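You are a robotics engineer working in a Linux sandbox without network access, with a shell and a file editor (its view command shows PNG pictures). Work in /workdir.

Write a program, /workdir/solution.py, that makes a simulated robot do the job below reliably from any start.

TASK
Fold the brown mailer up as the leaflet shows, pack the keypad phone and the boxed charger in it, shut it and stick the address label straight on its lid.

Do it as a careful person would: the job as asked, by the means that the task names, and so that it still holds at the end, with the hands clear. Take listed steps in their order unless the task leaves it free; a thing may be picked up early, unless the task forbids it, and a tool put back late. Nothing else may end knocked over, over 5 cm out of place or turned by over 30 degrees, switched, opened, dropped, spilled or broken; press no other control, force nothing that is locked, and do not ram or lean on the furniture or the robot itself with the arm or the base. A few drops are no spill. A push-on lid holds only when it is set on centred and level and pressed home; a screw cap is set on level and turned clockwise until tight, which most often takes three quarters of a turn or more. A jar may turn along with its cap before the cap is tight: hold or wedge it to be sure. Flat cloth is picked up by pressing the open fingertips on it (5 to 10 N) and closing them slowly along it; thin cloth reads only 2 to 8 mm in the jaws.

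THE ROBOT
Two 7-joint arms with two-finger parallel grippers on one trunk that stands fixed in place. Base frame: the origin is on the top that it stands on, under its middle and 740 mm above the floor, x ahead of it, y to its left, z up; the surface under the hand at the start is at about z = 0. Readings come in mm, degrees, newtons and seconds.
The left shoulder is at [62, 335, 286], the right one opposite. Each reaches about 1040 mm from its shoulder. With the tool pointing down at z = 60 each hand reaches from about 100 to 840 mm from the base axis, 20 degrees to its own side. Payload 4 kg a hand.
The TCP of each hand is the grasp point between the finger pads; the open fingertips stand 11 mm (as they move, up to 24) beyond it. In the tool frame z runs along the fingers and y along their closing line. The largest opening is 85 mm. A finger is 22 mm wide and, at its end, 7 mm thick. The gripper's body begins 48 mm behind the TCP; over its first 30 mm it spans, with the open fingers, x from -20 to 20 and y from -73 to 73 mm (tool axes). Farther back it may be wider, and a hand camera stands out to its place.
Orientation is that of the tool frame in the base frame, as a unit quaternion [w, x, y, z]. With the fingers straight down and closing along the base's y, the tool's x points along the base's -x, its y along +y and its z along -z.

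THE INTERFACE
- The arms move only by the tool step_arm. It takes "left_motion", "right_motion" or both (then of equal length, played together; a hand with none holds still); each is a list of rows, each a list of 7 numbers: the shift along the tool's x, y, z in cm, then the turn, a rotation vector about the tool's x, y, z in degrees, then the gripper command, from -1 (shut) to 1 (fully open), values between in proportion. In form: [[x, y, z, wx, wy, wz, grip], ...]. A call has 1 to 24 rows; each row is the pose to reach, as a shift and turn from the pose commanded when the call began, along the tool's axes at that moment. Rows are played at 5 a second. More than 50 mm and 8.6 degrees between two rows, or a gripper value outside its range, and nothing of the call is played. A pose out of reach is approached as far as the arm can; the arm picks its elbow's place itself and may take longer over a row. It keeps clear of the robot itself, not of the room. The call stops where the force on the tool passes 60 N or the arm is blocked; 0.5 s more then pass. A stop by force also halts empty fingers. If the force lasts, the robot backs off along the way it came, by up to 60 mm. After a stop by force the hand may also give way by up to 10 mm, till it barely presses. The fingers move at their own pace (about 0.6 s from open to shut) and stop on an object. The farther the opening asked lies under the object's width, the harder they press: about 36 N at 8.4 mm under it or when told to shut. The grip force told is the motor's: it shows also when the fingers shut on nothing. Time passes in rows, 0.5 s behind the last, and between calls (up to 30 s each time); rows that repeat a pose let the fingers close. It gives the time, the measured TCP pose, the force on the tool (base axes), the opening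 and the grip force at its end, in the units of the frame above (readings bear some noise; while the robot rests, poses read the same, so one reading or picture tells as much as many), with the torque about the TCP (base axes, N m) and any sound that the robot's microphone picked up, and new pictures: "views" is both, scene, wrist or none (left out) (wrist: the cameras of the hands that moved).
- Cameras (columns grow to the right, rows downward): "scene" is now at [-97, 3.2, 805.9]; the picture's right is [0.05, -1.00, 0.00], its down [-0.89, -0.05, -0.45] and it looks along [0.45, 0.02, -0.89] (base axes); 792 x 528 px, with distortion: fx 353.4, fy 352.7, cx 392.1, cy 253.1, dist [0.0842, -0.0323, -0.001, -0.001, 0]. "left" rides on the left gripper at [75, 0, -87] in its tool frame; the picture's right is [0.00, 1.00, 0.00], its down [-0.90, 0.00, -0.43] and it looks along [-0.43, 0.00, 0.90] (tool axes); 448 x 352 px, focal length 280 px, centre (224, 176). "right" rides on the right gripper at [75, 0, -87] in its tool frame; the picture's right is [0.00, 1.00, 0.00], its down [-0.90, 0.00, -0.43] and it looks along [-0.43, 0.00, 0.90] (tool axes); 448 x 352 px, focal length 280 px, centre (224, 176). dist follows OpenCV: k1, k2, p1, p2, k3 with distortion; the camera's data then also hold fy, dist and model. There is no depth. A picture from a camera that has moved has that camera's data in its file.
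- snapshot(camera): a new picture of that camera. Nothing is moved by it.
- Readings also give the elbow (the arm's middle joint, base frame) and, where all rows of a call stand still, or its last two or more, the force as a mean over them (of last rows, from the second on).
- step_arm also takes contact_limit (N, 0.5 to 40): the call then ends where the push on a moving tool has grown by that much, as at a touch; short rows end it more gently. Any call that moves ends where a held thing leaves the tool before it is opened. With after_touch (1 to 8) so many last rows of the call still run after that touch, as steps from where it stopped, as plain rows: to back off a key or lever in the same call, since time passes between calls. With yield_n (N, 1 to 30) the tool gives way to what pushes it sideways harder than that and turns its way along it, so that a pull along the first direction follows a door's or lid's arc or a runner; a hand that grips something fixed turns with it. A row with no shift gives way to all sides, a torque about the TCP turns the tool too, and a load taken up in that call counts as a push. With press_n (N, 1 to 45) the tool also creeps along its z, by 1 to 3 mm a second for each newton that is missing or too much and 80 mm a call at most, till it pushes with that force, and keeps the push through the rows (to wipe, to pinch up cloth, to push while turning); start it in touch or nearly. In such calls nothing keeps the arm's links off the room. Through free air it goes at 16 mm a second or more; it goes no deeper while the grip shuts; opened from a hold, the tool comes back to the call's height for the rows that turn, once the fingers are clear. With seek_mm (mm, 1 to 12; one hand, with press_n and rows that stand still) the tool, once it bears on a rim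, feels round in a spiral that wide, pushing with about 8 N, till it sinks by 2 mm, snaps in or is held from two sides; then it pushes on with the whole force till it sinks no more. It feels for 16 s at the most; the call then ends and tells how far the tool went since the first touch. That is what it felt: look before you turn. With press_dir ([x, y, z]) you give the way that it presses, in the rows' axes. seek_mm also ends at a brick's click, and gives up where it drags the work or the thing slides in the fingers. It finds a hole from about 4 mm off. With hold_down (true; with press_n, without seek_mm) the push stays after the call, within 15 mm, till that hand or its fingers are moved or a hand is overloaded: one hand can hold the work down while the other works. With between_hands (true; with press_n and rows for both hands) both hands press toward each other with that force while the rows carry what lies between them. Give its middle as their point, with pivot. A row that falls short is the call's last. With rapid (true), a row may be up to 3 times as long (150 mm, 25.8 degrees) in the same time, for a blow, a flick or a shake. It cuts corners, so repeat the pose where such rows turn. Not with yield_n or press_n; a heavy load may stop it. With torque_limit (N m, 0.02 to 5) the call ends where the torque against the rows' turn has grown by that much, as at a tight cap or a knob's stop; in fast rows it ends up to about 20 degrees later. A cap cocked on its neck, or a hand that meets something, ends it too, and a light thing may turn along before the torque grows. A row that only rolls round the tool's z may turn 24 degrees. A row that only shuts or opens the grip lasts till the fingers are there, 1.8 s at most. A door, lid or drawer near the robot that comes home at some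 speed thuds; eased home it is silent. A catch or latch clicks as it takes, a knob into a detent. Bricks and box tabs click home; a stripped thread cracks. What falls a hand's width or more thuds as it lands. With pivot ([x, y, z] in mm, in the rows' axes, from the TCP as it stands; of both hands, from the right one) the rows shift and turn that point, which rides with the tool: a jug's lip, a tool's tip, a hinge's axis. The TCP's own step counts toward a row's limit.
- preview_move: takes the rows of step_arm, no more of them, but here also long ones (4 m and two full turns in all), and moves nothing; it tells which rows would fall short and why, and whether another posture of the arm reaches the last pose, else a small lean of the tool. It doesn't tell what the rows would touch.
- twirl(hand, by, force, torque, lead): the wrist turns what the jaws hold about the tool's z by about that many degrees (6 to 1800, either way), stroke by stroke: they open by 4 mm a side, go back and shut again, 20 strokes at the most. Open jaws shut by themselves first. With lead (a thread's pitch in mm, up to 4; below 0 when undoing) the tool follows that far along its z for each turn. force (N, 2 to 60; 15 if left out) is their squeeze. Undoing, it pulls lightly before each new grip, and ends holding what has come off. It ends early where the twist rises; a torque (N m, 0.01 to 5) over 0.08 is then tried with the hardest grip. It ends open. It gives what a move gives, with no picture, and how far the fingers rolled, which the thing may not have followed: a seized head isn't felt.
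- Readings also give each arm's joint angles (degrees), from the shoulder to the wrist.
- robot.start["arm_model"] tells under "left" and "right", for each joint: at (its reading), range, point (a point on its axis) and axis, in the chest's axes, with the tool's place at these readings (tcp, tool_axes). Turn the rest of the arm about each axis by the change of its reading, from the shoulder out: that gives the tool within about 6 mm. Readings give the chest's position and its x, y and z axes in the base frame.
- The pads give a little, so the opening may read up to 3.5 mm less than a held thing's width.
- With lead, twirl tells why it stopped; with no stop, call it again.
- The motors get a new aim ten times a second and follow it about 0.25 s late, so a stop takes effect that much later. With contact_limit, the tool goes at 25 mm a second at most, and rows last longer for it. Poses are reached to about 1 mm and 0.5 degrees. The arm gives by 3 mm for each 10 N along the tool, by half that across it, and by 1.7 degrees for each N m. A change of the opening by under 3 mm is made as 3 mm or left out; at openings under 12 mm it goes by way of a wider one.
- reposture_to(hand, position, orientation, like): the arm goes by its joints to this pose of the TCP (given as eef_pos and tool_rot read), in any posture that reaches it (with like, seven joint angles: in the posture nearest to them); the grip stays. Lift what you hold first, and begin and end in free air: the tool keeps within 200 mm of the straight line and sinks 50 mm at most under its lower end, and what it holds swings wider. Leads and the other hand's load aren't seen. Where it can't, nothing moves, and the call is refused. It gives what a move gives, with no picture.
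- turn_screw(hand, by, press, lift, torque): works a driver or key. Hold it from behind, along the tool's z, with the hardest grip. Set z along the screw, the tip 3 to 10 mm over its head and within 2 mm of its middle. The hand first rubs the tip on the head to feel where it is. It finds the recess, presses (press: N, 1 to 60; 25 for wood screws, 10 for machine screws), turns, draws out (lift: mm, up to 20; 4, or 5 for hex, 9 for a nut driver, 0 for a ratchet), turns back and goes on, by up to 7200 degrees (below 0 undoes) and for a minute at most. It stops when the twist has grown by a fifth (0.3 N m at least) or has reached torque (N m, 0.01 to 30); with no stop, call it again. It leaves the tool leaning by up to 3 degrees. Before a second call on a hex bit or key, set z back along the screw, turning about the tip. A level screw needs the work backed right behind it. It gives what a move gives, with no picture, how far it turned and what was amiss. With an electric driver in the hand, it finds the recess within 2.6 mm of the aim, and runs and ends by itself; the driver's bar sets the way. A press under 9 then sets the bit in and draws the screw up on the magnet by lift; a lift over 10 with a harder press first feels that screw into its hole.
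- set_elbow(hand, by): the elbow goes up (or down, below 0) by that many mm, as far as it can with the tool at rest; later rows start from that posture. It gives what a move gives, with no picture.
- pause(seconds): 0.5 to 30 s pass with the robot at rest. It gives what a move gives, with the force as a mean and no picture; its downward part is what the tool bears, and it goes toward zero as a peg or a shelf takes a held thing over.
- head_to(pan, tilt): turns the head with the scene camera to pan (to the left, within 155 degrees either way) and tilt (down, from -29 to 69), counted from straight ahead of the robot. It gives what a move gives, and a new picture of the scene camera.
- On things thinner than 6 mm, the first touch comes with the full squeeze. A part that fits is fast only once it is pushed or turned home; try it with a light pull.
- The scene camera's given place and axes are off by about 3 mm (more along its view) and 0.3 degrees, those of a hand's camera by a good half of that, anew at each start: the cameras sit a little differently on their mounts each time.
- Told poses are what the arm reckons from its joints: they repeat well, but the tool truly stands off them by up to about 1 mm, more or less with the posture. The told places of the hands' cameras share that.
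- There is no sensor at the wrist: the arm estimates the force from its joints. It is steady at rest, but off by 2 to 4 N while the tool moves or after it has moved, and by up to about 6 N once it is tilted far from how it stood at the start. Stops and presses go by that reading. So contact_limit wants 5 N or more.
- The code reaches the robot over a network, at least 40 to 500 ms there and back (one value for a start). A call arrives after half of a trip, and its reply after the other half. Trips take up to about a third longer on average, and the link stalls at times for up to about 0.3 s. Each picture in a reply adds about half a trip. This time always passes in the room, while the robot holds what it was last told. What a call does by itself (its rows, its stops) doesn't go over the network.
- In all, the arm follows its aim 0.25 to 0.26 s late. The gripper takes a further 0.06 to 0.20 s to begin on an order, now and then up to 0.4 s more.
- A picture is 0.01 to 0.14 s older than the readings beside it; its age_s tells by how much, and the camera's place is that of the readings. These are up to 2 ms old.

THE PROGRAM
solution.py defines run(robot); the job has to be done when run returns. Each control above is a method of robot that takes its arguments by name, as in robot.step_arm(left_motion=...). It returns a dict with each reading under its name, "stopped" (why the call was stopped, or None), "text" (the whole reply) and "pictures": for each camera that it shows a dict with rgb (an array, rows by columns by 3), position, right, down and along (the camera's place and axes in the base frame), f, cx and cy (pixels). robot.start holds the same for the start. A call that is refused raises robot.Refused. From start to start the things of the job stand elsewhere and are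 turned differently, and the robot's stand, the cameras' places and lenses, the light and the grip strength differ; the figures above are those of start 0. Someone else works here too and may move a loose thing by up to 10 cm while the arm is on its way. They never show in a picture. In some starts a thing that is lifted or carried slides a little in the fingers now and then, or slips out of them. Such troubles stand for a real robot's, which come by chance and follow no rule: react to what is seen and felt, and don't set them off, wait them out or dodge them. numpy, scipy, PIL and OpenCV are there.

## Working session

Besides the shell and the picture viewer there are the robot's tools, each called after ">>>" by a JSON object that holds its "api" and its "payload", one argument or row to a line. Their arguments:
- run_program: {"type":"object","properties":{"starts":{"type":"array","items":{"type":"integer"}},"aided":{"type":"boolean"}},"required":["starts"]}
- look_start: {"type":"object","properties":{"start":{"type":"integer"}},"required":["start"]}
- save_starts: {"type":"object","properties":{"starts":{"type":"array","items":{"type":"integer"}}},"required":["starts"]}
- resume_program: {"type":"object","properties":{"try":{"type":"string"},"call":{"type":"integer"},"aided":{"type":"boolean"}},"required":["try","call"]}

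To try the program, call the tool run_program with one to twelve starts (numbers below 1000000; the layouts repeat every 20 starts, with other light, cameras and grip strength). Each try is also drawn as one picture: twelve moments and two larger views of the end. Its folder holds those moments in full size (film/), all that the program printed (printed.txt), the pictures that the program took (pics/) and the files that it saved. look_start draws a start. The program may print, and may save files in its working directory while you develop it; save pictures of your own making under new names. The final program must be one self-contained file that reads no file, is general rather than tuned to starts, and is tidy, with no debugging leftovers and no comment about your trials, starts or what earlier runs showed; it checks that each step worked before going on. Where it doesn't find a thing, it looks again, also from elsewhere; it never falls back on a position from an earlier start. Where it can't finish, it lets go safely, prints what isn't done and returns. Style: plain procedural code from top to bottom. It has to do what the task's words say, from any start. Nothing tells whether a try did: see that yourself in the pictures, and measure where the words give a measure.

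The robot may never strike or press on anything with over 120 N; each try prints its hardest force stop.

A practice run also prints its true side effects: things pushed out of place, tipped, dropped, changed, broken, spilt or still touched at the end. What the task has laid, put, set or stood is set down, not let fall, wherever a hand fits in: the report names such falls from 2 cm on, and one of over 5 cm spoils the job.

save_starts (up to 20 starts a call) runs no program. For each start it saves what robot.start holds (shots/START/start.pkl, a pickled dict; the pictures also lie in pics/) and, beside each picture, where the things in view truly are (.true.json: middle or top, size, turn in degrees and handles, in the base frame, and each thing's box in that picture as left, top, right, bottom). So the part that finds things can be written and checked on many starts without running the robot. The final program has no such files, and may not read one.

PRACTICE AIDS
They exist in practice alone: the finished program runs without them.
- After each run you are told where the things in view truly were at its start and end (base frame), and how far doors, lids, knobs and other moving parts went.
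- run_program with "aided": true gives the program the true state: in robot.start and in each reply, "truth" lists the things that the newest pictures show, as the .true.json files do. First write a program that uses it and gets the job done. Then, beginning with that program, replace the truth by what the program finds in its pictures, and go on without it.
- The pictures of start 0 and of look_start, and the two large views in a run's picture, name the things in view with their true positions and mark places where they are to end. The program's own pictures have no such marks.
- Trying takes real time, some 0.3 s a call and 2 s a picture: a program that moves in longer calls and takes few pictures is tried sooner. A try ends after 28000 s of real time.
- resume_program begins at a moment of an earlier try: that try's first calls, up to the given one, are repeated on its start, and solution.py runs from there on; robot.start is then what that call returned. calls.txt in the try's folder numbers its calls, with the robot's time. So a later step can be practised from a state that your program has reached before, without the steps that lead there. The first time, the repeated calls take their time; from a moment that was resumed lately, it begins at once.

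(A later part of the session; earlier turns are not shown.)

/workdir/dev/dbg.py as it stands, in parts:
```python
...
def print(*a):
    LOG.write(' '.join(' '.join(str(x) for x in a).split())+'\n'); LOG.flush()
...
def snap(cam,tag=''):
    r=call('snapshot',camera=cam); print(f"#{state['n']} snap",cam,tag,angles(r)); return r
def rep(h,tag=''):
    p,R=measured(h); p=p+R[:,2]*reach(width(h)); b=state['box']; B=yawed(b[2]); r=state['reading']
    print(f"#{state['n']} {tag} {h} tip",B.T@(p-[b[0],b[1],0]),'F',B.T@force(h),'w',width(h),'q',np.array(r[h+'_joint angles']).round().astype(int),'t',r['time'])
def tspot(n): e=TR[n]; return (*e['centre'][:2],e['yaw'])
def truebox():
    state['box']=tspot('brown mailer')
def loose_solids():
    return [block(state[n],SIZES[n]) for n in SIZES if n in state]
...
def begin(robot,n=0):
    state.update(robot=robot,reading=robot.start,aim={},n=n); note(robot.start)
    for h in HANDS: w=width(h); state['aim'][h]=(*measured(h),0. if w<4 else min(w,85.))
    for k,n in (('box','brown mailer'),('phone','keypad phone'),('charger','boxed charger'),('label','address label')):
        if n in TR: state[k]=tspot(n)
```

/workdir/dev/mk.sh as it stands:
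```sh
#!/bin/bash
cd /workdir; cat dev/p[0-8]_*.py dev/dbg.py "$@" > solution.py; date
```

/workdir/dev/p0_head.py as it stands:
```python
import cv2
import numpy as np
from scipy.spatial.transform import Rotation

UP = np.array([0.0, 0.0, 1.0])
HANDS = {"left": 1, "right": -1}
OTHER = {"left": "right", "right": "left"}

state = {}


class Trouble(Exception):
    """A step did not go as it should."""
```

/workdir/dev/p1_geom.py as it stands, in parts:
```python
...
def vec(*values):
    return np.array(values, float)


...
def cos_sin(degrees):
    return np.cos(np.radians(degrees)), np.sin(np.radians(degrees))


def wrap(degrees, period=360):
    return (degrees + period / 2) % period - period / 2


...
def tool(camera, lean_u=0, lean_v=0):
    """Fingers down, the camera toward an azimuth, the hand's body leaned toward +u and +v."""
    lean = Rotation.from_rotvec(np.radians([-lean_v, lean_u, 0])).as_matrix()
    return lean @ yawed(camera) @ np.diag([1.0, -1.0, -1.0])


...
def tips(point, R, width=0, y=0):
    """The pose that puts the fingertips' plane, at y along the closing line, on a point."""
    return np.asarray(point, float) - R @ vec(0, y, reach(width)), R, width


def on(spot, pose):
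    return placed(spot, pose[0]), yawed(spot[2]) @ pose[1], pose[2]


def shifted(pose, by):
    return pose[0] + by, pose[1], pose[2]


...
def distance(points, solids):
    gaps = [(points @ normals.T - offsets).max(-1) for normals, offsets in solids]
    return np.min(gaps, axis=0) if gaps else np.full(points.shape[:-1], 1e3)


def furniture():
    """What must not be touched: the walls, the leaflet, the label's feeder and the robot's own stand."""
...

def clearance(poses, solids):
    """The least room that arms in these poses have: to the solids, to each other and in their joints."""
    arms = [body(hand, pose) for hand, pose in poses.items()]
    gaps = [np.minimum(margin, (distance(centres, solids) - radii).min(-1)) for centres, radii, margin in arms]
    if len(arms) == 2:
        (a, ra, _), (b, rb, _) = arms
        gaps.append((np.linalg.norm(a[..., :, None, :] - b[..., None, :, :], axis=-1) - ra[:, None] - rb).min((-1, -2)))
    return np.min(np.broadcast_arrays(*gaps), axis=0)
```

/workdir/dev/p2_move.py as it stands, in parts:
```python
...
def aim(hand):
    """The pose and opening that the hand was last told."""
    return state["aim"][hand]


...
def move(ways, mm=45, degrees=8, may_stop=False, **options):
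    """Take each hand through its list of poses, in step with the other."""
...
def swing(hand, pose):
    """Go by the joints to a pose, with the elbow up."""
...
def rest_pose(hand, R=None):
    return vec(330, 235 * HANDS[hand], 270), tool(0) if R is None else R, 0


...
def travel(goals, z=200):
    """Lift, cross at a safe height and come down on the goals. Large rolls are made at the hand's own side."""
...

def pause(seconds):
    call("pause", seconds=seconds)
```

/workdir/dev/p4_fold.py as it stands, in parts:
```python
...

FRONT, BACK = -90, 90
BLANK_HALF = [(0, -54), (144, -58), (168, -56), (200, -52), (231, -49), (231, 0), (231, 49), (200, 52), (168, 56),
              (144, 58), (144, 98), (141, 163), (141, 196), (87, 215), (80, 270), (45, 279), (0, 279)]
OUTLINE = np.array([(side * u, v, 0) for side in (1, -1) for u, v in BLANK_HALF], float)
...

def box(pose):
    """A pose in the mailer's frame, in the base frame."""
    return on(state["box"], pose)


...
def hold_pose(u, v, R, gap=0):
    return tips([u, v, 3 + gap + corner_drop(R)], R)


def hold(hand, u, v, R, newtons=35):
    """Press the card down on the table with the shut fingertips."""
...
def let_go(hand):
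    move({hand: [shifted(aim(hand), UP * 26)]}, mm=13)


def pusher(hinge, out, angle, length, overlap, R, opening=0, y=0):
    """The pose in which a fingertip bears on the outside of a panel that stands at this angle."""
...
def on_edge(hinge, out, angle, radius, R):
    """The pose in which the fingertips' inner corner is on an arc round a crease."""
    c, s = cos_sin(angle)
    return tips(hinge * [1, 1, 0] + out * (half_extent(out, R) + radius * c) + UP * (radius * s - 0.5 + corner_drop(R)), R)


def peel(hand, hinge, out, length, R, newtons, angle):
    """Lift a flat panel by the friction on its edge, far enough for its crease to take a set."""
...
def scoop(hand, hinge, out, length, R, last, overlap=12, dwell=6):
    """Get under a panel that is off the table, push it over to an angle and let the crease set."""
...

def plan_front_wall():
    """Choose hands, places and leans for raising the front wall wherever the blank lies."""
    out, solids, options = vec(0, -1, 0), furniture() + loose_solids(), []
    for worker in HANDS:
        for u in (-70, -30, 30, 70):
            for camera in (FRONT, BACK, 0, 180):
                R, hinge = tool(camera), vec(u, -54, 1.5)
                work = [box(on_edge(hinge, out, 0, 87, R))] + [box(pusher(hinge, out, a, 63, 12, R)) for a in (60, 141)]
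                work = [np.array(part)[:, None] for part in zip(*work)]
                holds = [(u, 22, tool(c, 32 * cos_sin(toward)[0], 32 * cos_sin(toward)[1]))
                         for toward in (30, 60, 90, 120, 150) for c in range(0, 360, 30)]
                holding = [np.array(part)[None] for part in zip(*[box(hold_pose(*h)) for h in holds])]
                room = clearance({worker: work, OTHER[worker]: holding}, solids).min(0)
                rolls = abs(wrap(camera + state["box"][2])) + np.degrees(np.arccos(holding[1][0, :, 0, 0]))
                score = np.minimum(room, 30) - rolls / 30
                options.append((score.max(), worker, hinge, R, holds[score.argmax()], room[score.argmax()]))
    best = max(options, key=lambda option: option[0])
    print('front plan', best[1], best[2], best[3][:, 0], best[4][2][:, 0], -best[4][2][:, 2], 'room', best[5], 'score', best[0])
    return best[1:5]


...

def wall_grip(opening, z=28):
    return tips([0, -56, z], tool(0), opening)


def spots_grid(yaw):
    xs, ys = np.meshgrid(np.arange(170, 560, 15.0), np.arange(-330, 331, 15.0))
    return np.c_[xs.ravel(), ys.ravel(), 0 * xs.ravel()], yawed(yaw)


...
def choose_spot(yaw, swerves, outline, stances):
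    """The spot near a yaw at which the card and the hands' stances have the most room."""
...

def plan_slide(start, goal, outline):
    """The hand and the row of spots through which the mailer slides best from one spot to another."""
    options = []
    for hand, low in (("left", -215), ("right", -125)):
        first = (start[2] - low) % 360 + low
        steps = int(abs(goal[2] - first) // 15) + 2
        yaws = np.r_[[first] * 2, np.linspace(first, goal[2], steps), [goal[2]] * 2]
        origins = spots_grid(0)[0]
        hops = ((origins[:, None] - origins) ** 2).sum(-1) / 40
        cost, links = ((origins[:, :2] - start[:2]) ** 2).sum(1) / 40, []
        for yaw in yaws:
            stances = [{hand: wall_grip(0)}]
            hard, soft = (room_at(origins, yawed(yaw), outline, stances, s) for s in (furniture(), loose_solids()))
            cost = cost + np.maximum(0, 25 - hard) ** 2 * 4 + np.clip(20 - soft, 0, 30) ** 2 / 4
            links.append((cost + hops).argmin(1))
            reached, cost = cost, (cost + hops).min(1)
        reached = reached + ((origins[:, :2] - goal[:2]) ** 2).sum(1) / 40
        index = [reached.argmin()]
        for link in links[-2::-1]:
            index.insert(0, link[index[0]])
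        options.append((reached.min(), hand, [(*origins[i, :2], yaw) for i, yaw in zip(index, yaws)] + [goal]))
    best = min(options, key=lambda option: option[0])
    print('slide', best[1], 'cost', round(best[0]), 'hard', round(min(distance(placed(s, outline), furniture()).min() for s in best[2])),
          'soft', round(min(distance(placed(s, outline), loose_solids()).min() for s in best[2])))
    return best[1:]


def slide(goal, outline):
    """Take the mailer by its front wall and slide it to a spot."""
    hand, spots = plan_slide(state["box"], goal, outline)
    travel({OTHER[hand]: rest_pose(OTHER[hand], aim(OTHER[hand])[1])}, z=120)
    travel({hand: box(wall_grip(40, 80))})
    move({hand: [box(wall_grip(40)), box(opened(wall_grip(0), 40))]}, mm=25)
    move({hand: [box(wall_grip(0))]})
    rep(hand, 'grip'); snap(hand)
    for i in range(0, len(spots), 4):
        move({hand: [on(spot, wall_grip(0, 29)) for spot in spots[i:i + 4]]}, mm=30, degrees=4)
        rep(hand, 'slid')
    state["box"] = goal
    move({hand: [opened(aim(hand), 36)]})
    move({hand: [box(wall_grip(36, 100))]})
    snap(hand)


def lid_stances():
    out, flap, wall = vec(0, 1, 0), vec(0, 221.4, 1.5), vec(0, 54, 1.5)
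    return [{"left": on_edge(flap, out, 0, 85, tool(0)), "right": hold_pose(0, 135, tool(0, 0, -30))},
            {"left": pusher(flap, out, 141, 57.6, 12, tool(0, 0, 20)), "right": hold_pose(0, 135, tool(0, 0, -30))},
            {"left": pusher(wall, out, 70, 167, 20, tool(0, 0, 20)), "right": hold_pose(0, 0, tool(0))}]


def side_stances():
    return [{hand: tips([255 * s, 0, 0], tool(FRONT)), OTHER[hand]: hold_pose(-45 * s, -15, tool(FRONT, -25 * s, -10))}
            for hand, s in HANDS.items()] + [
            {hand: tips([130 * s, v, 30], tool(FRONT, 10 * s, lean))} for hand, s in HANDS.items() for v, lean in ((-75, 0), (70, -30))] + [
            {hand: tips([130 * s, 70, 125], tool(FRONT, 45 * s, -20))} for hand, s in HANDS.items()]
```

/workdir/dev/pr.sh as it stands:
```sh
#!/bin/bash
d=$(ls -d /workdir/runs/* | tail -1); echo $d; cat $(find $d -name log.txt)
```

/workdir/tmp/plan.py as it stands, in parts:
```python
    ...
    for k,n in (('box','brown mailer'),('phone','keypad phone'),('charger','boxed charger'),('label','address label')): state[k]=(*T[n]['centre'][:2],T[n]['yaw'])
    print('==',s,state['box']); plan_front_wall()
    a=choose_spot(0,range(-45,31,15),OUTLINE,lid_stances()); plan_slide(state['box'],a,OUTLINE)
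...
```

```bash
cd /workdir && python3 - <<'EOF'
s=open('dev/p4_fold.py').read()
a=s.index('def plan_front_wall'); b=s.index('def spots_grid')
s=s[:a]+'''def stacked(poses, axis):
    return [np.expand_dims(np.array(part), axis) for part in zip(*poses)]


def plan_end(name):
    """Choose hands, places and leans for raising an end panel wherever the blank lies."""
    v, way, length = ENDS[name]
    out, solids, options = vec(0, way, 0), furniture() + loose_solids(), []
    for u in (-62, -28, 28, 62):
        hinge = vec(u, v, 1.5)
        holds = [(u, v - 78 * way, tool(camera, 32 * cos_sin(toward)[0], -32 * way * cos_sin(toward)[1]))
                 for toward in (20, 55, 90, 125, 160) for camera in range(0, 360, 30)]
        holding = stacked([box(hold_pose(*h)) for h in holds], 0)
        for worker, camera, lean in product(HANDS, (FRONT, BACK, 0, 180), (0, 20)):
            upright, leaning = tool(camera), tool(camera, 0, lean * way)
            work = [on_edge(hinge, out, 0, length + 12, upright), on_edge(hinge, out, 50, length - 10, upright)]
            work += [pusher(hinge, out, angle, length, 12, leaning) for angle in (0, 141)]
            room = clearance({worker: stacked(map(box, work), 1), OTHER[worker]: holding}, solids).min(0)
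            rolls = abs(wrap(camera + state["box"][2])) + np.degrees(np.arccos(holding[1][0, :, 0, 0]))
            score = np.minimum(room, 25) - rolls / 20
            options.append((score.max(), name, worker, hinge, upright, leaning, holds[score.argmax()], room[score.argmax()]))
    best = max(options, key=lambda option: option[0])
    print('plan', *best[1:4], 'cam', best[4][:2, 0], 'lean', round(-best[5][1, 2], 1), 'hold cam', best[6][2][:2, 0], 'up', -best[6][2][:2, 2], 'room', round(best[7]), 'score', round(best[0]))
    return best[:7]


def raise_end(plan):
    _, name, worker, hinge, upright, leaning, holding = plan
    holder, out, length = OTHER[worker], vec(0, ENDS[name][1], 0), ENDS[name][2]
    travel({holder: box(hold_pose(*holding, gap=15)),
            worker: box(shifted(on_edge(hinge, out, 0, length + 15, upright), UP * 25))})
    snap(worker); snap(holder); truebox()
    hold(holder, *holding)
    peel(worker, hinge, out, length, upright, 17, 50)
    scoop(worker, hinge, out, length, leaning, 141)
    let_go(holder)


def raise_lid():
    hinge, out, R = vec(0, 54, 1.5), vec(0, 1, 0), tool(0, 0, 25)
    holding = (0, 5, tool(0, 0, -8))
    travel({"right": box(hold_pose(*holding, gap=15)), "left": box(shifted(on_edge(hinge, out, 0, 190, R), UP * 25))})
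    snap('left'); snap('right'); truebox()
    hold("right", *holding, 25)
    peel("left", hinge, out, 169, R, 10, 38)
    scoop("left", hinge, out, 168, R, 70, overlap=20, dwell=3)
    let_go("right")


def end_grip(name, opening, z=28):
    v, way, _ = ENDS[name]
    return tips([0, v + 3 * way, z], tool(0), opening)


'''+s[b:]
s=s.replace("def plan_slide(start, goal, outline)","def plan_slide(start, goal, outline, handle)").replace("def slide(goal, outline)","def slide(goal, outline, handle)").replace("goal, outline)\n","goal, outline, handle)\n").replace("wall_grip(","end_grip(handle, ")
s=s.replace("FRONT, BACK = -90, 90\n",'FRONT, BACK = -90, 90\nENDS = {"front wall": (-54, -1, 63), "flap": (221.4, 1, 57.6)}\n')
a=s.index('BLANK_HALF'); b=s.index('def box(')
s=s[:a]+'''SIDE_WALL = [(168, -56), (200, -52), (231, -49), (231, 0), (231, 49), (200, 52), (168, 56), (144, 58)]
FLAT = SIDE_WALL + [(144, 98), (141, 163), (141, 196), (87, 215), (45, 224), (0, 224)]
RIMS = {"front wall": FLAT + [(0, -58), (70, -58), (144, -58), (80, 270), (45, 279), (0, 279)],
        "flap": FLAT + [(0, -117), (60, -117), (120, -113), (144, -98)],
        "blank": FLAT + [(0, -117), (60, -117), (120, -113), (144, -98), (80, 270), (45, 279), (0, 279)]}
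RIMS = {name: np.array([(side * u, v, 0) for side in (1, -1) for u, v in half], float) for name, half in RIMS.items()}
RIMS["lid up"] = np.array([(side * u, v, z) for side in (1, -1) for u, v, z in
                           [(u, v, 0) for u, v in SIDE_WALL + [(0, -58), (70, -58), (144, -58)]]
                           + [(0, 120, 45), (70, 120, 45), (141, 100, 32), (141, 170, 80), (80, 195, 98), (0, 195, 98)]], float)


'''+s[b:]
a=s.index('def lid_stances'); b=s.index('def side_stances')
s=s[:a]+'''def lid_stances():
    out, flap, wall = vec(0, 1, 0), vec(0, 221.4, 1.5), vec(0, 54, 1.5)
    return [{"left": on_edge(flap, out, 0, 75, tool(0))}, {"right": on_edge(-wall, -out, 0, 80, tool(0))},
            {"left": on_edge(wall, out, 0, 195, tool(0, 0, 25))}, {"right": hold_pose(0, 5, tool(0, 0, -8))}]


'''+s[b:]
open('dev/p4_fold.py','w').write(s)
s=open('dev/p0_head.py').read().replace("import cv2","from itertools import product\n\nimport cv2"); open('dev/p0_head.py','w').write(s)
s=open('tmp/plan.py').read(); s=s[:s.index("    print('=='")]+'''    print('==',s,state['box']); first=max(map(plan_end,ENDS),key=lambda p:p[0])[1]
    a=choose_spot(0,range(-45,31,15),RIMS['blank'],lid_stances()); plan_slide(state['box'],a,RIMS[first],first)
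    state['box']=a; plan_end([n for n in ENDS if n!=first][0])
    b=choose_spot(90,range(-30,21,10),RIMS['lid up'],side_stances()); plan_slide(a,b,RIMS['lid up'],'front wall')
'''
open('tmp/plan.py','w').write(s)
EOF
dev/mk.sh; python3 tmp/plan.py 2>&1 | sed -E 's/\[[^]]*\] cam.*room/room/;s/plan //;s/front wall/FW/' | tr -s ' ' | paste -s -d'|' | sed 's/|*==/\n/g' | cut -c1-330
```

```text
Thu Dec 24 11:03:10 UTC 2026

 0 (214.0, 145.0, -125.0)|FW right room -15 score -18|flap right room 32 score 17|spot [425. 255. 15.] room 39 loose 11|slide left cost 1121 hard 23 soft -16|FW right room 26 score 21|spot [350. 285. 90.] room 47 loose 21|slide left cost 180 hard 31 soft 10
 1 (349.0, 45.0, 157.0)|FW left room 27 score 21|flap right room -3 score -5|spot [290. 135. -15.] room 34 loose -5|slide right cost 535 hard 24 soft -5|flap left room 15 score 12|spot [335. 165. 80.] room 37 loose -11|slide left cost 196 hard 24 soft -11
 2 (334.0, 13.0, -115.0)|FW left room 27 score 16|flap right room 31 score 18|spot [290. 120. -15.] room 31 loose -16|slide left cost 539 hard 23 soft -16|FW right room 21 score 19|spot [320. 180. 80.] room 33 loose -12|slide left cost 443 hard 24 soft -12
 3 (355.0, -53.0, -69.0)|FW left room 28 score 15|flap left room -3 score -11|spot [ 380. -135. 0.] room 12 loose 34|slide left cost 355 hard 12 soft 48|flap left room 31 score 22|spot [350. -60. 100.] room 17 loose 17|slide left cost 171 hard 18 soft 20
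 4 (258.0, 10.0, -80.0)|FW left room 3 score 1|flap right room 26 score 23|spot [350. -15. 0.] room 21 loose 21|slide left cost 47 hard 24 soft 53|FW right room 29 score 22|spot [320. 195. 80.] room 34 loose -16|slide left cost 344 hard 27 soft -16
 5 (344.0, 218.0, -84.0)|FW right room 31 score 15|flap left room -1 score -3|spot [335. 195. 0.] room 33 loose 33|slide left cost 294 hard 23 soft 82|flap left room 31 score 22|spot [350. 285. 90.] room 36 loose 40|slide left cost 107 hard 25 soft 68
 6 (347.0, -177.0, -128.0)|FW right room 23 score 19|flap right room 29 score 22|spot [ 380. -300. 0.] room 35 loose 8|slide left cost 1203 hard 22 soft -11|FW right room 29 score 22|spot [ 380. -105. 100.] room 37 loose 3|slide right cost 441 hard 29 soft 3
 7 (287.0, 155.0, 9.0)|FW right room 27 score 21|flap left room 13 score 11|spot [335. 30. -15.] room 35 loose 1|slide left cost 117 hard 24 soft 1|flap left room 26 score 21|spot [380. 135. 90.] room 35 loose 16|slide left cost 215 hard 22 soft 22
 8 (434.0, 13.0, 87.0)|FW left room 27 score 23|flap right room 4 score 2|spot [305. 75. -15.] room 35 loose -1|slide left cost 690 hard 24 soft -4|flap left room 11 score 7|spot [365. 180. 90.] room 34 loose -8|slide left cost 195 hard 27 soft -8
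 9 (289.0, -53.0, 6.0)|FW right room 17 score 10|flap left room 1 score 1|spot [260. 90. -30.] room 34 loose -16|slide left cost 1013 hard 25 soft -21|flap left room 19 score 16|spot [350. 75. 90.] room 20 loose -16|slide left cost 374 hard 24 soft -16
 10 (242.0, 54.0, -56.0)|FW left room 24 score 15|flap left room 17 score 10|spot [350. -75. 0.] room 26 loose 19|slide left cost 242 hard 22 soft 6|flap left room 24 score 21|spot [365. 15. 90.] room 29 loose 8|slide left cost 101 hard 26 soft 15
 11 (255.0, -46.0, 162.0)|FW left room 25 score 20|flap left room -42 score -44|spot [260. 90. -30.] room 34 loose -7|slide right cost 1253 hard 24 soft -7|flap left room 21 score 17|spot [365. 45. 90.] room 27 loose 4|slide left cost 444 hard 24 soft 4
 12 (241.0, 40.0, -173.0)|FW left room 3 score -2|flap right room 20 score 18|spot [260. 90. -30.] room 34 loose 10|slide left cost 935 hard 21 soft 1|FW left room 13 score 10|spot [365. 30. 90.] room 28 loose -3|slide left cost 455 hard 24 soft -3
 13 (331.0, 20.0, -179.0)|FW left room 28 score 22|flap right room 12 score 8|spot [260. 90. -30.] room 32 loose -9|slide left cost 475 hard 23 soft -9|flap left room -7 score -9|spot [365. 0. 90.] room 25 loose -12|slide left cost 270 hard 24 soft -12
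 14 (274.0, -85.0, -14.0)|FW right room 6 score 0|flap left room 35 score 20|spot [350. -45. 0.] room 23 loose 24|slide left cost 58 hard 23 soft 27|FW right room 29 score 22|spot [365. 60. 90.] room 25 loose 16|slide left cost 146 hard 25 soft 16
 15 (488.0, 41.0, 98.0)|FW left room 22 score 15|flap right room 34 score 15|spot [305. 105. -15.] room 36 loose 22|slide left cost 1140 hard 20 soft -21|flap left room 27 score 20|spot [335. 180. 80.] room 39 loose 12|slide left cost 257 hard 24 soft 16
 16 (400.0, 33.0, -102.0)|FW left room 26 score 23|flap right room 2 score -7|spot [410. -75. 0.] room 23 loose 50|slide left cost 579 hard 19 soft 68|flap left room 27 score 22|spot [335. 165. 80.] room 37 loose 29|slide left cost 219 hard 25 soft 29
 17 (397.0, -177.0, -111.0)|FW left room 28 score 22|flap right room 2 score -6|spot [ 350. -135. 0.] room 22 loose 22|slide left cost 912 hard 21 soft -13|flap left room 26 score 22|spot [ 410. -120. 110.] room 36 loose 36|slide right cost 197 hard 26 soft 55
 18 (441.0, -66.0, 104.0)|FW right room 29 score 18|flap left room 4 score 2|spot [ 395. -180. 0.] room 28 loose 38|slide left cost 876 hard 17 soft 0|flap left room 31 score 22|spot [ 380. -105. 100.] room 37 loose 32|slide left cost 154 hard 24 soft 18
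 19 (315.0, 219.0, 65.0)|FW right room 28 score 17|flap right room -56 score -61|spot [395. 0. 0.] room 37 loose 39|slide left cost 748 hard 17 soft 104|flap left room 28 score 22|spot [410. 30. 90.] room 32 loose 46|slide left cost 107 hard 28 soft 190
```

```bash
cd /workdir && cat > dev/e6.py <<'EOF'
MATS=[(324,0,-45),(436,84,0),(420,36,0),(384,-28,0),(428,28,0),(428,224,0),(432,-168,0),(400,68,-45),(440,24,0),(432,-68,0),(432,24,0),(432,-68,0),(440,-76,0),(428,-72,0),(428,-76,0),(440,24,0),(436,24,0),(432,-172,0),(428,-76,0),(440,124,0)]
def run(robot):
    begin(robot); state['mat']=MATS[16]
    for h in HANDS: swing(h,rest_pose(h)); rep(h)
    move({h:[rest_pose(h)] for h in HANDS}); snap('scene'); snap('left'); snap('right'); truebox()
    plan=max(map(plan_end,ENDS),key=lambda p:p[0]); first=plan[1]
    raise_end(plan); truebox(); print('CALL',state['n'])
    slide(choose_spot(0,range(-45,31,15),RIMS['blank'],lid_stances()),RIMS[first],first); truebox(); print('CALL',state['n'])
    raise_end(plan_end([n for n in ENDS if n!=first][0])); truebox(); print('CALL',state['n'])
    raise_lid(); truebox(); print('CALL',state['n'])
    slide(choose_spot(90,range(-30,21,10),RIMS['lid up'],side_stances()),RIMS['lid up'],'front wall'); snap('scene'); print('CALL',state['n'])
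EOF
dev/mk.sh dev/e6.py
```

```text
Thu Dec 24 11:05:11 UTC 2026
```

>>> {"api": "run_program", "payload": {
  "starts": [16],
  "aided": true
}}

```text
start 16: the program crashed; ended at 79 s after 35 calls; force stops 0; side effects: post box front is still touched; picture: runs/016_start16/film.png
truly, at the start (base frame, mm): brown mailer middle [400.0, 33.0, 2.0], turned -102.0 degrees; keypad phone middle [161.0, 197.0, 8.0], turned -154.0 degrees; brown mailer inside top [404.0, 32.0, 3.0], turned -102.0 degrees; boxed charger middle [180.0, 412.0, 12.0], turned -1.0 degrees; address label middle [179.0, -230.0, 75.0], turned -118.0 degrees; leaflet middle [639.0, 406.0, 133.0], turned -89.0 degrees; brown mailer right back ear middle [457.0, -101.0, 2.0], turned to 0.0 degrees (shut 90.0, open 0.0); brown mailer right outer wall middle [372.0, -94.0, 2.0], turned to -0.0 degrees (shut 90.0, open 0.0); brown mailer right lid wing middle [542.0, -111.0, 2.0], turned to 0.0 degrees (shut 90.0, open 0.0); brown mailer right wall top middle [365.0, -128.0, 2.0], turned to 0.0 degrees (shut 90.0, open 0.0); brown mailer back wall middle [484.0, 15.0, 2.0], turned to -0.0 degrees (shut 90.0, open 0.0); brown mailer right inner wall middle [358.0, -162.0, 2.0], turned to 0.0 degrees (shut 90.0, open 0.0); brown mailer lid middle [566.0, -3.0, 2.0], turned to -0.0 degrees (shut 90.0, open 0.0); brown mailer right front ear middle [293.0, -65.0, 2.0], turned to -0.0 degrees (shut 90.0, open 0.0); brown mailer front wall middle [317.0, 51.0, 2.0], turned to 0.0 degrees (shut 90.0, open 0.0); brown mailer tuck flap middle [644.0, -21.0, 2.0], turned to -0.0 degrees (shut 90.0, open 0.0)
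truly, at the end (base frame, mm): brown mailer middle [423.0, -136.0, 2.0], turned -59.0 degrees; keypad phone middle [161.0, 197.0, 8.0], turned -154.0 degrees; brown mailer inside top [426.0, -134.0, 4.0], turned -59.0 degrees; boxed charger middle [180.0, 412.0, 12.0], turned -1.0 degrees; address label middle [179.0, -230.0, 75.0], turned -118.0 degrees; brown mailer front wall middle [376.0, -164.0, 34.0], turned to 89.4 degrees (shut 90.0, open 0.0); brown mailer right front ear middle [437.0, -266.0, 33.0], turned to -1.1 degrees (shut 90.0, open 0.0); brown mailer left front ear middle [315.0, -62.0, 33.0], turned to -1.1 degrees (shut 90.0, open 0.0); brown mailer back wall middle [496.0, -92.0, 2.0], turned to 0.5 degrees (shut 90.0, open 0.0); brown mailer right outer wall middle [489.0, -248.0, 2.0], turned to 0.3 degrees (shut 90.0, open 0.0); brown mailer left outer wall middle [356.0, -25.0, 2.0], turned to 0.1 degrees (shut 90.0, open 0.0); brown mailer right wall top middle [507.0, -277.0, 2.0], turned to 0.0 degrees (shut 90.0, open 0.0); brown mailer left wall top middle [338.0, 5.0, 2.0], turned to -0.0 degrees (shut 90.0, open 0.0); label feeder middle [212.0, -248.0, 38.0], turned -118.0 degrees; brown mailer right back ear middle [556.0, -195.0, 2.0], turned to 0.3 degrees (shut 90.0, open 0.0); brown mailer left back ear middle [433.0, 9.0, 2.0], turned to 0.1 degrees (shut 90.0, open 0.0)
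truly, parts that move: brown mailer right back ear turns from 90 (shut) to 0 (open) degrees: 0 at the start, 0 to 0.3 on the way, 0.3 at the end; brown mailer right outer wall turns from 90 (shut) to 0 (open) degrees: -0 at the start, -0 to 0.3 on the way, 0.3 at the end; brown mailer right lid wing turns from 90 (shut) to 0 (open) degrees: 0 at the start, 0 to 0 on the way, 0 at the end; brown mailer right wall top turns from 90 (shut) to 0 (open) degrees: 0 at the start, 0 to 0 on the way, 0 at the end; brown mailer back wall turns from 90 (shut) to 0 (open) degrees: -0 at the start, -0 to 0.6 on the way, 0.5 at the end; brown mailer right inner wall turns from 90 (shut) to 0 (open) degrees: 0 at the start, 0 to 0 on the way, -0 at the end; brown mailer lid turns from 90 (shut) to 0 (open) degrees: -0 at the start, -0 to -0 on the way, -0 at the end; brown mailer right front ear turns from 90 (shut) to 0 (open) degrees: -0 at the start, -3.6 to -0 on the way, -1.1 at the end
Traceback (most recent call last):
  File "solution.py", line 551, in run
    slide(choose_spot(0,range(-45,31,15),RIMS['blank'],lid_stances()),RIMS[first],first); truebox(); print('CALL',state['n'])
    ~~~~~^^^^^^^^^^^^^^^^^^^^^^^^^^^^^^^^^^^^^^^^^^^^^^^^^^^^^^^^^^^^^^^^^^^^^^^^^^^^^^^
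  File "solution.py", line 486, in slide
    move({hand: [on(spot, end_grip(handle, 0, 29)) for spot in spots[i:i + 4]]}, mm=30, degrees=4)
    ~~~~^^^^^^^^^^^^^^^^^^^^^^^^^^^^^^^^^^^^^^^^^^^^^^^^^^^^^^^^^^^^^^^^^^^^^^^^^^^^^^^^^^^^^^^^^^
  File "solution.py", line 220, in move
    raise Trouble(reply["stopped"] or "a pose was out of reach")
<run_path>.Trouble: a pose was out of reach
```

```bash
cd /workdir; dev/pr.sh
```

```text
/workdir/runs/016_start16
#1 swing left t 7.4
#1 left tip [-182.9 -110.9 259. ] F [0.6 1. 0.5] w 85.2 q [ 27 0 8 114 0 66 -20] t 7.4
#2 swing right t 16.4
#2 right tip [276.6 -13.2 259. ] F [ 0.3 -1.1 -0.2] w 85.2 q [ 19 0 0 114 0 66 -19] t 16.4
#4 snap scene | [400.0, 33.0, 2.0] -102.0 t0
#5 snap left | [400.0, 33.0, 2.0] -102.0 t0
#6 snap right | [400.0, 33.0, 2.0] -102.0 t0
plan front wall left [ 62. -54. 1.5] cam [0. 1.] lean -0.3 hold cam [-0.1 0.9] up [0.3 0.4] room 26 score 23
plan flap right [ 62. 221.4 1.5] cam [-1. 0.] lean -0.0 hold cam [-0.8 -0.4] up [-0.3 -0.4] room 2 score -7
#9 snap left | [400.0, 33.0, 2.0] -102.0 t0
#10 snap right | [400.0, 33.0, 2.0] -102.0 t0
#12 hold right tip [61.5 24.2 7.5] F [ 8.7 -1.1 31.9] w 0.0 q [ 16 51 -6 96 -32 51 -8] t 27.5
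#14 preload left tip [ 61.9 -126.1 0.7] F [ 2. -15.7 7.9] w 0.0 q [ 52 38 -7 116 9 26 -54] t 30.1
#15 peeled left tip [ 60.2 -109.4 40.3] F [ -0.5 -18.7 8.4] w 0.0 q [ 49 34 -9 112 8 35 -51] t 32.9
#16 snap left FW=39 | [405.0, 34.0, 2.0] -102.0 t0
#18 snap left free FW=15 | [405.0, 34.0, 2.0] -102.0 t0
#19 over left tip [ 62. -20.3 38.6] F [ 0.5 -6. 3.3] w 0.0 q [ 67 35 11 118 30 16 -75] t 39.1
#20 snap left FW=136 LFE=-3 RFE=-3 | [405.0, 35.0, 2.0] -102.0 t0
#23 snap left free FW=80 | [405.0, 35.0, 2.0] -102.0 t0
CALL 24
spot [410. -75. 0.] room 23 loose 50
slide left cost 688 hard 23 soft 68
#28 swing left t 63.4
#32 grip left tip [ 0.3 -56.9 28.1] F [ 1.2 -0. 1.4] w 2.8 q [ 45 35 1 114 -2 31 60] t 70.7
#33 snap left FW=90 | [400.0, 35.0, 2.0] -103.0 t0
#34 slid left tip [178.4 -10.4 29.3] F [-0.3 0.1 0.7] w 2.8 q [62 48 7 83 -7 49 36] t 74.2
#35 step_arm ['left hand out of reach, approached as far as the arm can: row 9 (row 9: the arm would meet the other arm; short by 7.0 mm and 4.0 degrees)']
```

```bash
cd /workdir && python3 - <<'EOF'
s=open('dev/p2_move.py').read()
s=s.replace("vec(330, 235 * HANDS[hand], 270)","vec(370, 225 * HANDS[hand], 255)")
s=s.replace('''def pause(''','''def stacked(poses, axis):
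    return [np.expand_dims(np.array(part), axis) for part in zip(*poses)]


def aside(hand, busy):
    """A waiting pose for a hand, near where it is and clear of the poses that the other goes through."""
    R = tool(np.degrees(np.arctan2(aim(hand)[1][1, 0], aim(hand)[1][0, 0])))
    places = [(vec(x, y * HANDS[hand], z), R, 0)
              for x, y, z in product(range(130, 460, 60), range(225, 660, 60), (255, 330))]
    room = clearance({hand: stacked(places, 0), OTHER[hand]: stacked(busy, 1)}, furniture(), only=hand).min(0)
    return places[np.argmax(np.minimum(room, 60) - [np.linalg.norm(p - aim(hand)[0]) / 20 for p, _, _ in places])]


def pause(''')
open('dev/p2_move.py','w').write(s)
s=open('dev/p1_geom.py').read()
s=s.replace("def clearance(poses, solids):","def clearance(poses, solids, only=None):")
s=s.replace('''    gaps = [np.minimum(margin, (distance(centres, solids) - radii).min(-1)) for centres, radii, margin in arms]
''','''    gaps = [np.minimum(margin, (distance(centres, solids) - radii).min(-1))
            for hand, (centres, radii, margin) in zip(poses, arms) if only in (None, hand)]
''')
open('dev/p1_geom.py','w').write(s)
s=open('dev/p4_fold.py').read()
a=s.index('def stacked'); b=s.index('def plan_end'); s=s[:a]+s[b:]
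s=s.replace('''    travel({OTHER[hand]: rest_pose(OTHER[hand], aim(OTHER[hand])[1])}, z=120)
''','''    busy = [on(spot, end_grip(handle, 0)) for spot in [state["box"]] + spots]
    travel({OTHER[hand]: aside(OTHER[hand], busy + [aim(hand), rest_pose(hand)])}, z=120)
''')
open('dev/p4_fold.py','w').write(s)
s=open('dev/e6.py').read()
s=s.replace("state['mat']=MATS[16]","state['mat']=MATS[{400:16,214:0,315:19,434:8,347:6}[state['box'][0]]]").replace("snap('scene'); snap('left'); snap('right'); truebox()\n    plan","snap('scene'); snap('left'); snap('right'); state['charger']=tspot('boxed charger'); state['phone']=tspot('keypad phone'); truebox()\n    plan")
open('dev/e6.py','w').write(s)
EOF
dev/mk.sh dev/e6.py
```

```text
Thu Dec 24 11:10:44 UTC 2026
```

>>> {"api": "run_program", "payload": {
  "starts": [16,19],
  "aided": true
}}

```text
start 16: the program ran to its end; ended at 177 s after 92 calls; force stops 0; side effects: none; picture: runs/017_start16/film.png
truly, at the start (base frame, mm): brown mailer middle [400.0, 33.0, 2.0], turned -102.0 degrees; keypad phone middle [161.0, 197.0, 8.0], turned -154.0 degrees; brown mailer inside top [404.0, 32.0, 3.0], turned -102.0 degrees; boxed charger middle [180.0, 412.0, 12.0], turned -1.0 degrees; address label middle [179.0, -230.0, 75.0], turned -118.0 degrees; leaflet middle [639.0, 406.0, 133.0], turned -89.0 degrees; brown mailer right back ear middle [457.0, -101.0, 2.0], turned to 0.0 degrees (shut 90.0, open 0.0); brown mailer right outer wall middle [372.0, -94.0, 2.0], turned to -0.0 degrees (shut 90.0, open 0.0); brown mailer right lid wing middle [542.0, -111.0, 2.0], turned to 0.0 degrees (shut 90.0, open 0.0); brown mailer right wall top middle [365.0, -128.0, 2.0], turned to 0.0 degrees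 (shut 90.0, open 0.0); brown mailer back wall middle [484.0, 15.0, 2.0], turned to -0.0 degrees (shut 90.0, open 0.0); brown mailer right inner wall middle [358.0, -162.0, 2.0], turned to 0.0 degrees (shut 90.0, open 0.0); brown mailer lid middle [566.0, -3.0, 2.0], turned to -0.0 degrees (shut 90.0, open 0.0); brown mailer right front ear middle [293.0, -65.0, 2.0], turned to -0.0 degrees (shut 90.0, open 0.0); brown mailer front wall middle [317.0, 51.0, 2.0], turned to 0.0 degrees (shut 90.0, open 0.0); brown mailer tuck flap middle [644.0, -21.0, 2.0], turned to -0.0 degrees (shut 90.0, open 0.0)
truly, at the end (base frame, mm): brown mailer middle [337.0, 165.0, 2.0], turned 80.0 degrees; keypad phone middle [82.0, 252.0, 8.0], turned -116.0 degrees; brown mailer inside top [333.0, 165.0, 3.0], turned 80.0 degrees; boxed charger middle [180.0, 412.0, 12.0], turned -1.0 degrees; address label middle [179.0, -230.0, 75.0], turned -118.0 degrees; brown mailer front wall middle [396.0, 154.0, 32.0], turned to 80.2 degrees (shut 90.0, open 0.0); brown mailer right front ear middle [417.0, 271.0, 31.0], turned to -0.9 degrees (shut 90.0, open 0.0); brown mailer left front ear middle [375.0, 37.0, 31.0], turned to -0.9 degrees (shut 90.0, open 0.0); brown mailer back wall middle [253.0, 180.0, 2.0], turned to 0.0 degrees (shut 90.0, open 0.0); brown mailer right outer wall middle [360.0, 293.0, 2.0], turned to 0.4 degrees (shut 90.0, open 0.0); brown mailer left outer wall middle [314.0, 37.0, 2.0], turned to 0.1 degrees (shut 90.0, open 0.0); brown mailer right wall top middle [367.0, 327.0, 2.0], turned to -0.0 degrees (shut 90.0, open 0.0); brown mailer left wall top middle [308.0, 3.0, 2.0], turned to -0.1 degrees (shut 90.0, open 0.0); brown mailer right back ear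 middle [276.0, 297.0, 2.0], turned to 0.3 degrees (shut 90.0, open 0.0); brown mailer left back ear middle [233.0, 63.0, 2.0], turned to 0.3 degrees (shut 90.0, open 0.0); brown mailer right inner wall middle [373.0, 361.0, 2.0], turned to -0.0 degrees (shut 90.0, open 0.0)
truly, parts that move: brown mailer right back ear turns from 90 (shut) to 0 (open) degrees: 0 at the start, 0 to 0.3 on the way, 0.3 at the end; brown mailer right outer wall turns from 90 (shut) to 0 (open) degrees: -0 at the start, -0 to 0.4 on the way, 0.4 at the end; brown mailer right lid wing turns from 90 (shut) to 0 (open) degrees: 0 at the start, 0 to 0.2 on the way, 0.2 at the end; brown mailer right wall top turns from 90 (shut) to 0 (open) degrees: 0 at the start, 0 to 0 on the way, -0 at the end; brown mailer back wall turns from 90 (shut) to 0 (open) degrees: -0 at the start, -0 to 0.4 on the way, 0 at the end; brown mailer right inner wall turns from 90 (shut) to 0 (open) degrees: 0 at the start, 0 to 0 on the way, -0 at the end; brown mailer lid turns from 90 (shut) to 0 (open) degrees: -0 at the start, -0.6 to 0.2 on the way, -0.1 at the end; brown mailer right front ear turns from 90 (shut) to 0 (open) degrees: -0 at the start, -4.1 to -0 on the way, -0.9 at the end

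start 19: the program ran to its end; ended at 155 s after 93 calls; force stops 0; side effects: none; picture: runs/017_start19/film.png
truly, at the start (base frame, mm): brown mailer middle [315.0, 219.0, 2.0], turned 65.0 degrees; keypad phone middle [247.0, 473.0, 8.0], turned 1.0 degrees; brown mailer inside top [311.0, 220.0, 3.0], turned 65.0 degrees; boxed charger middle [424.0, 512.0, 12.0], turned -100.0 degrees; address label middle [203.0, -204.0, 75.0], turned -124.0 degrees; brown mailer front wall middle [392.0, 182.0, 2.0], turned to 0.0 degrees (shut 90.0, open 0.0); brown mailer left front ear middle [340.0, 75.0, 2.0], turned to -0.0 degrees (shut 90.0, open 0.0); brown mailer left outer wall middle [259.0, 101.0, 2.0], turned to -0.0 degrees (shut 90.0, open 0.0); leaflet middle [632.0, 484.0, 133.0], turned -91.0 degrees; brown mailer right front ear middle [442.0, 290.0, 2.0], turned to -0.0 degrees (shut 90.0, open 0.0); brown mailer right inner wall middle [400.0, 398.0, 2.0], turned to 0.0 degrees (shut 90.0, open 0.0); brown mailer left wall top middle [244.0, 70.0, 2.0], turned to 0.0 degrees (shut 90.0, open 0.0); brown mailer right wall top middle [385.0, 368.0, 2.0], turned to 0.0 degrees (shut 90.0, open 0.0); brown mailer left inner wall middle [229.0, 39.0, 2.0], turned to 0.0 degrees (shut 90.0, open 0.0); brown mailer right outer wall middle [371.0, 336.0, 2.0], turned to -0.0 degrees (shut 90.0, open 0.0); brown mailer right back ear middle [290.0, 362.0, 2.0], turned to 0.0 degrees (shut 90.0, open 0.0)
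truly, at the end (base frame, mm): brown mailer middle [413.0, 29.0, 2.0], turned 90.0 degrees; keypad phone middle [247.0, 473.0, 8.0], turned 1.0 degrees; brown mailer inside top [409.0, 29.0, 3.0], turned 90.0 degrees; address label middle [203.0, -204.0, 75.0], turned -124.0 degrees; brown mailer front wall middle [472.0, 29.0, 33.0], turned to 79.9 degrees (shut 90.0, open 0.0); brown mailer right front ear middle [473.0, 148.0, 31.0], turned to -0.9 degrees (shut 90.0, open 0.0); brown mailer left front ear middle [473.0, -90.0, 31.0], turned to -0.9 degrees (shut 90.0, open 0.0); brown mailer right outer wall middle [413.0, 159.0, 2.0], turned to 0.3 degrees (shut 90.0, open 0.0); brown mailer back wall middle [327.0, 29.0, 2.0], turned to 0.2 degrees (shut 90.0, open 0.0); brown mailer left outer wall middle [413.0, -101.0, 2.0], turned to 0.2 degrees (shut 90.0, open 0.0); brown mailer right wall top middle [413.0, 194.0, 2.0], turned to -0.0 degrees (shut 90.0, open 0.0); brown mailer left wall top middle [413.0, -136.0, 2.0], turned to -0.0 degrees (shut 90.0, open 0.0); brown mailer right back ear middle [329.0, 148.0, 2.0], turned to 0.3 degrees (shut 90.0, open 0.0); brown mailer left back ear middle [329.0, -90.0, 2.0], turned to 0.3 degrees (shut 90.0, open 0.0); label feeder middle [234.0, -224.0, 38.0], turned -124.0 degrees; brown mailer right inner wall middle [413.0, 228.0, 2.0], turned to -0.0 degrees (shut 90.0, open 0.0)
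truly, parts that move: brown mailer front wall turns from 90 (shut) to 0 (open) degrees: 0 at the start, 0 to 136.8 on the way, 79.9 at the end; brown mailer left front ear turns from 90 (shut) to 0 (open) degrees: -0 at the start, -4.1 to -0 on the way, -0.9 at the end; brown mailer left outer wall turns from 90 (shut) to 0 (open) degrees: -0 at the start, -0 to 0.5 on the way, 0.2 at the end; brown mailer right front ear turns from 90 (shut) to 0 (open) degrees: -0 at the start, -4.1 to -0 on the way, -0.9 at the end; brown mailer right inner wall turns from 90 (shut) to 0 (open) degrees: 0 at the start, 0 to 0 on the way, -0 at the end; brown mailer left wall top turns from 90 (shut) to 0 (open) degrees: 0 at the start, 0 to 0 on the way, -0 at the end; brown mailer right wall top turns from 90 (shut) to 0 (open) degrees: 0 at the start, 0 to 0 on the way, -0 at the end; brown mailer left inner wall turns from 90 (shut) to 0 (open) degrees: 0 at the start, 0 to 0 on the way, 0 at the end
```

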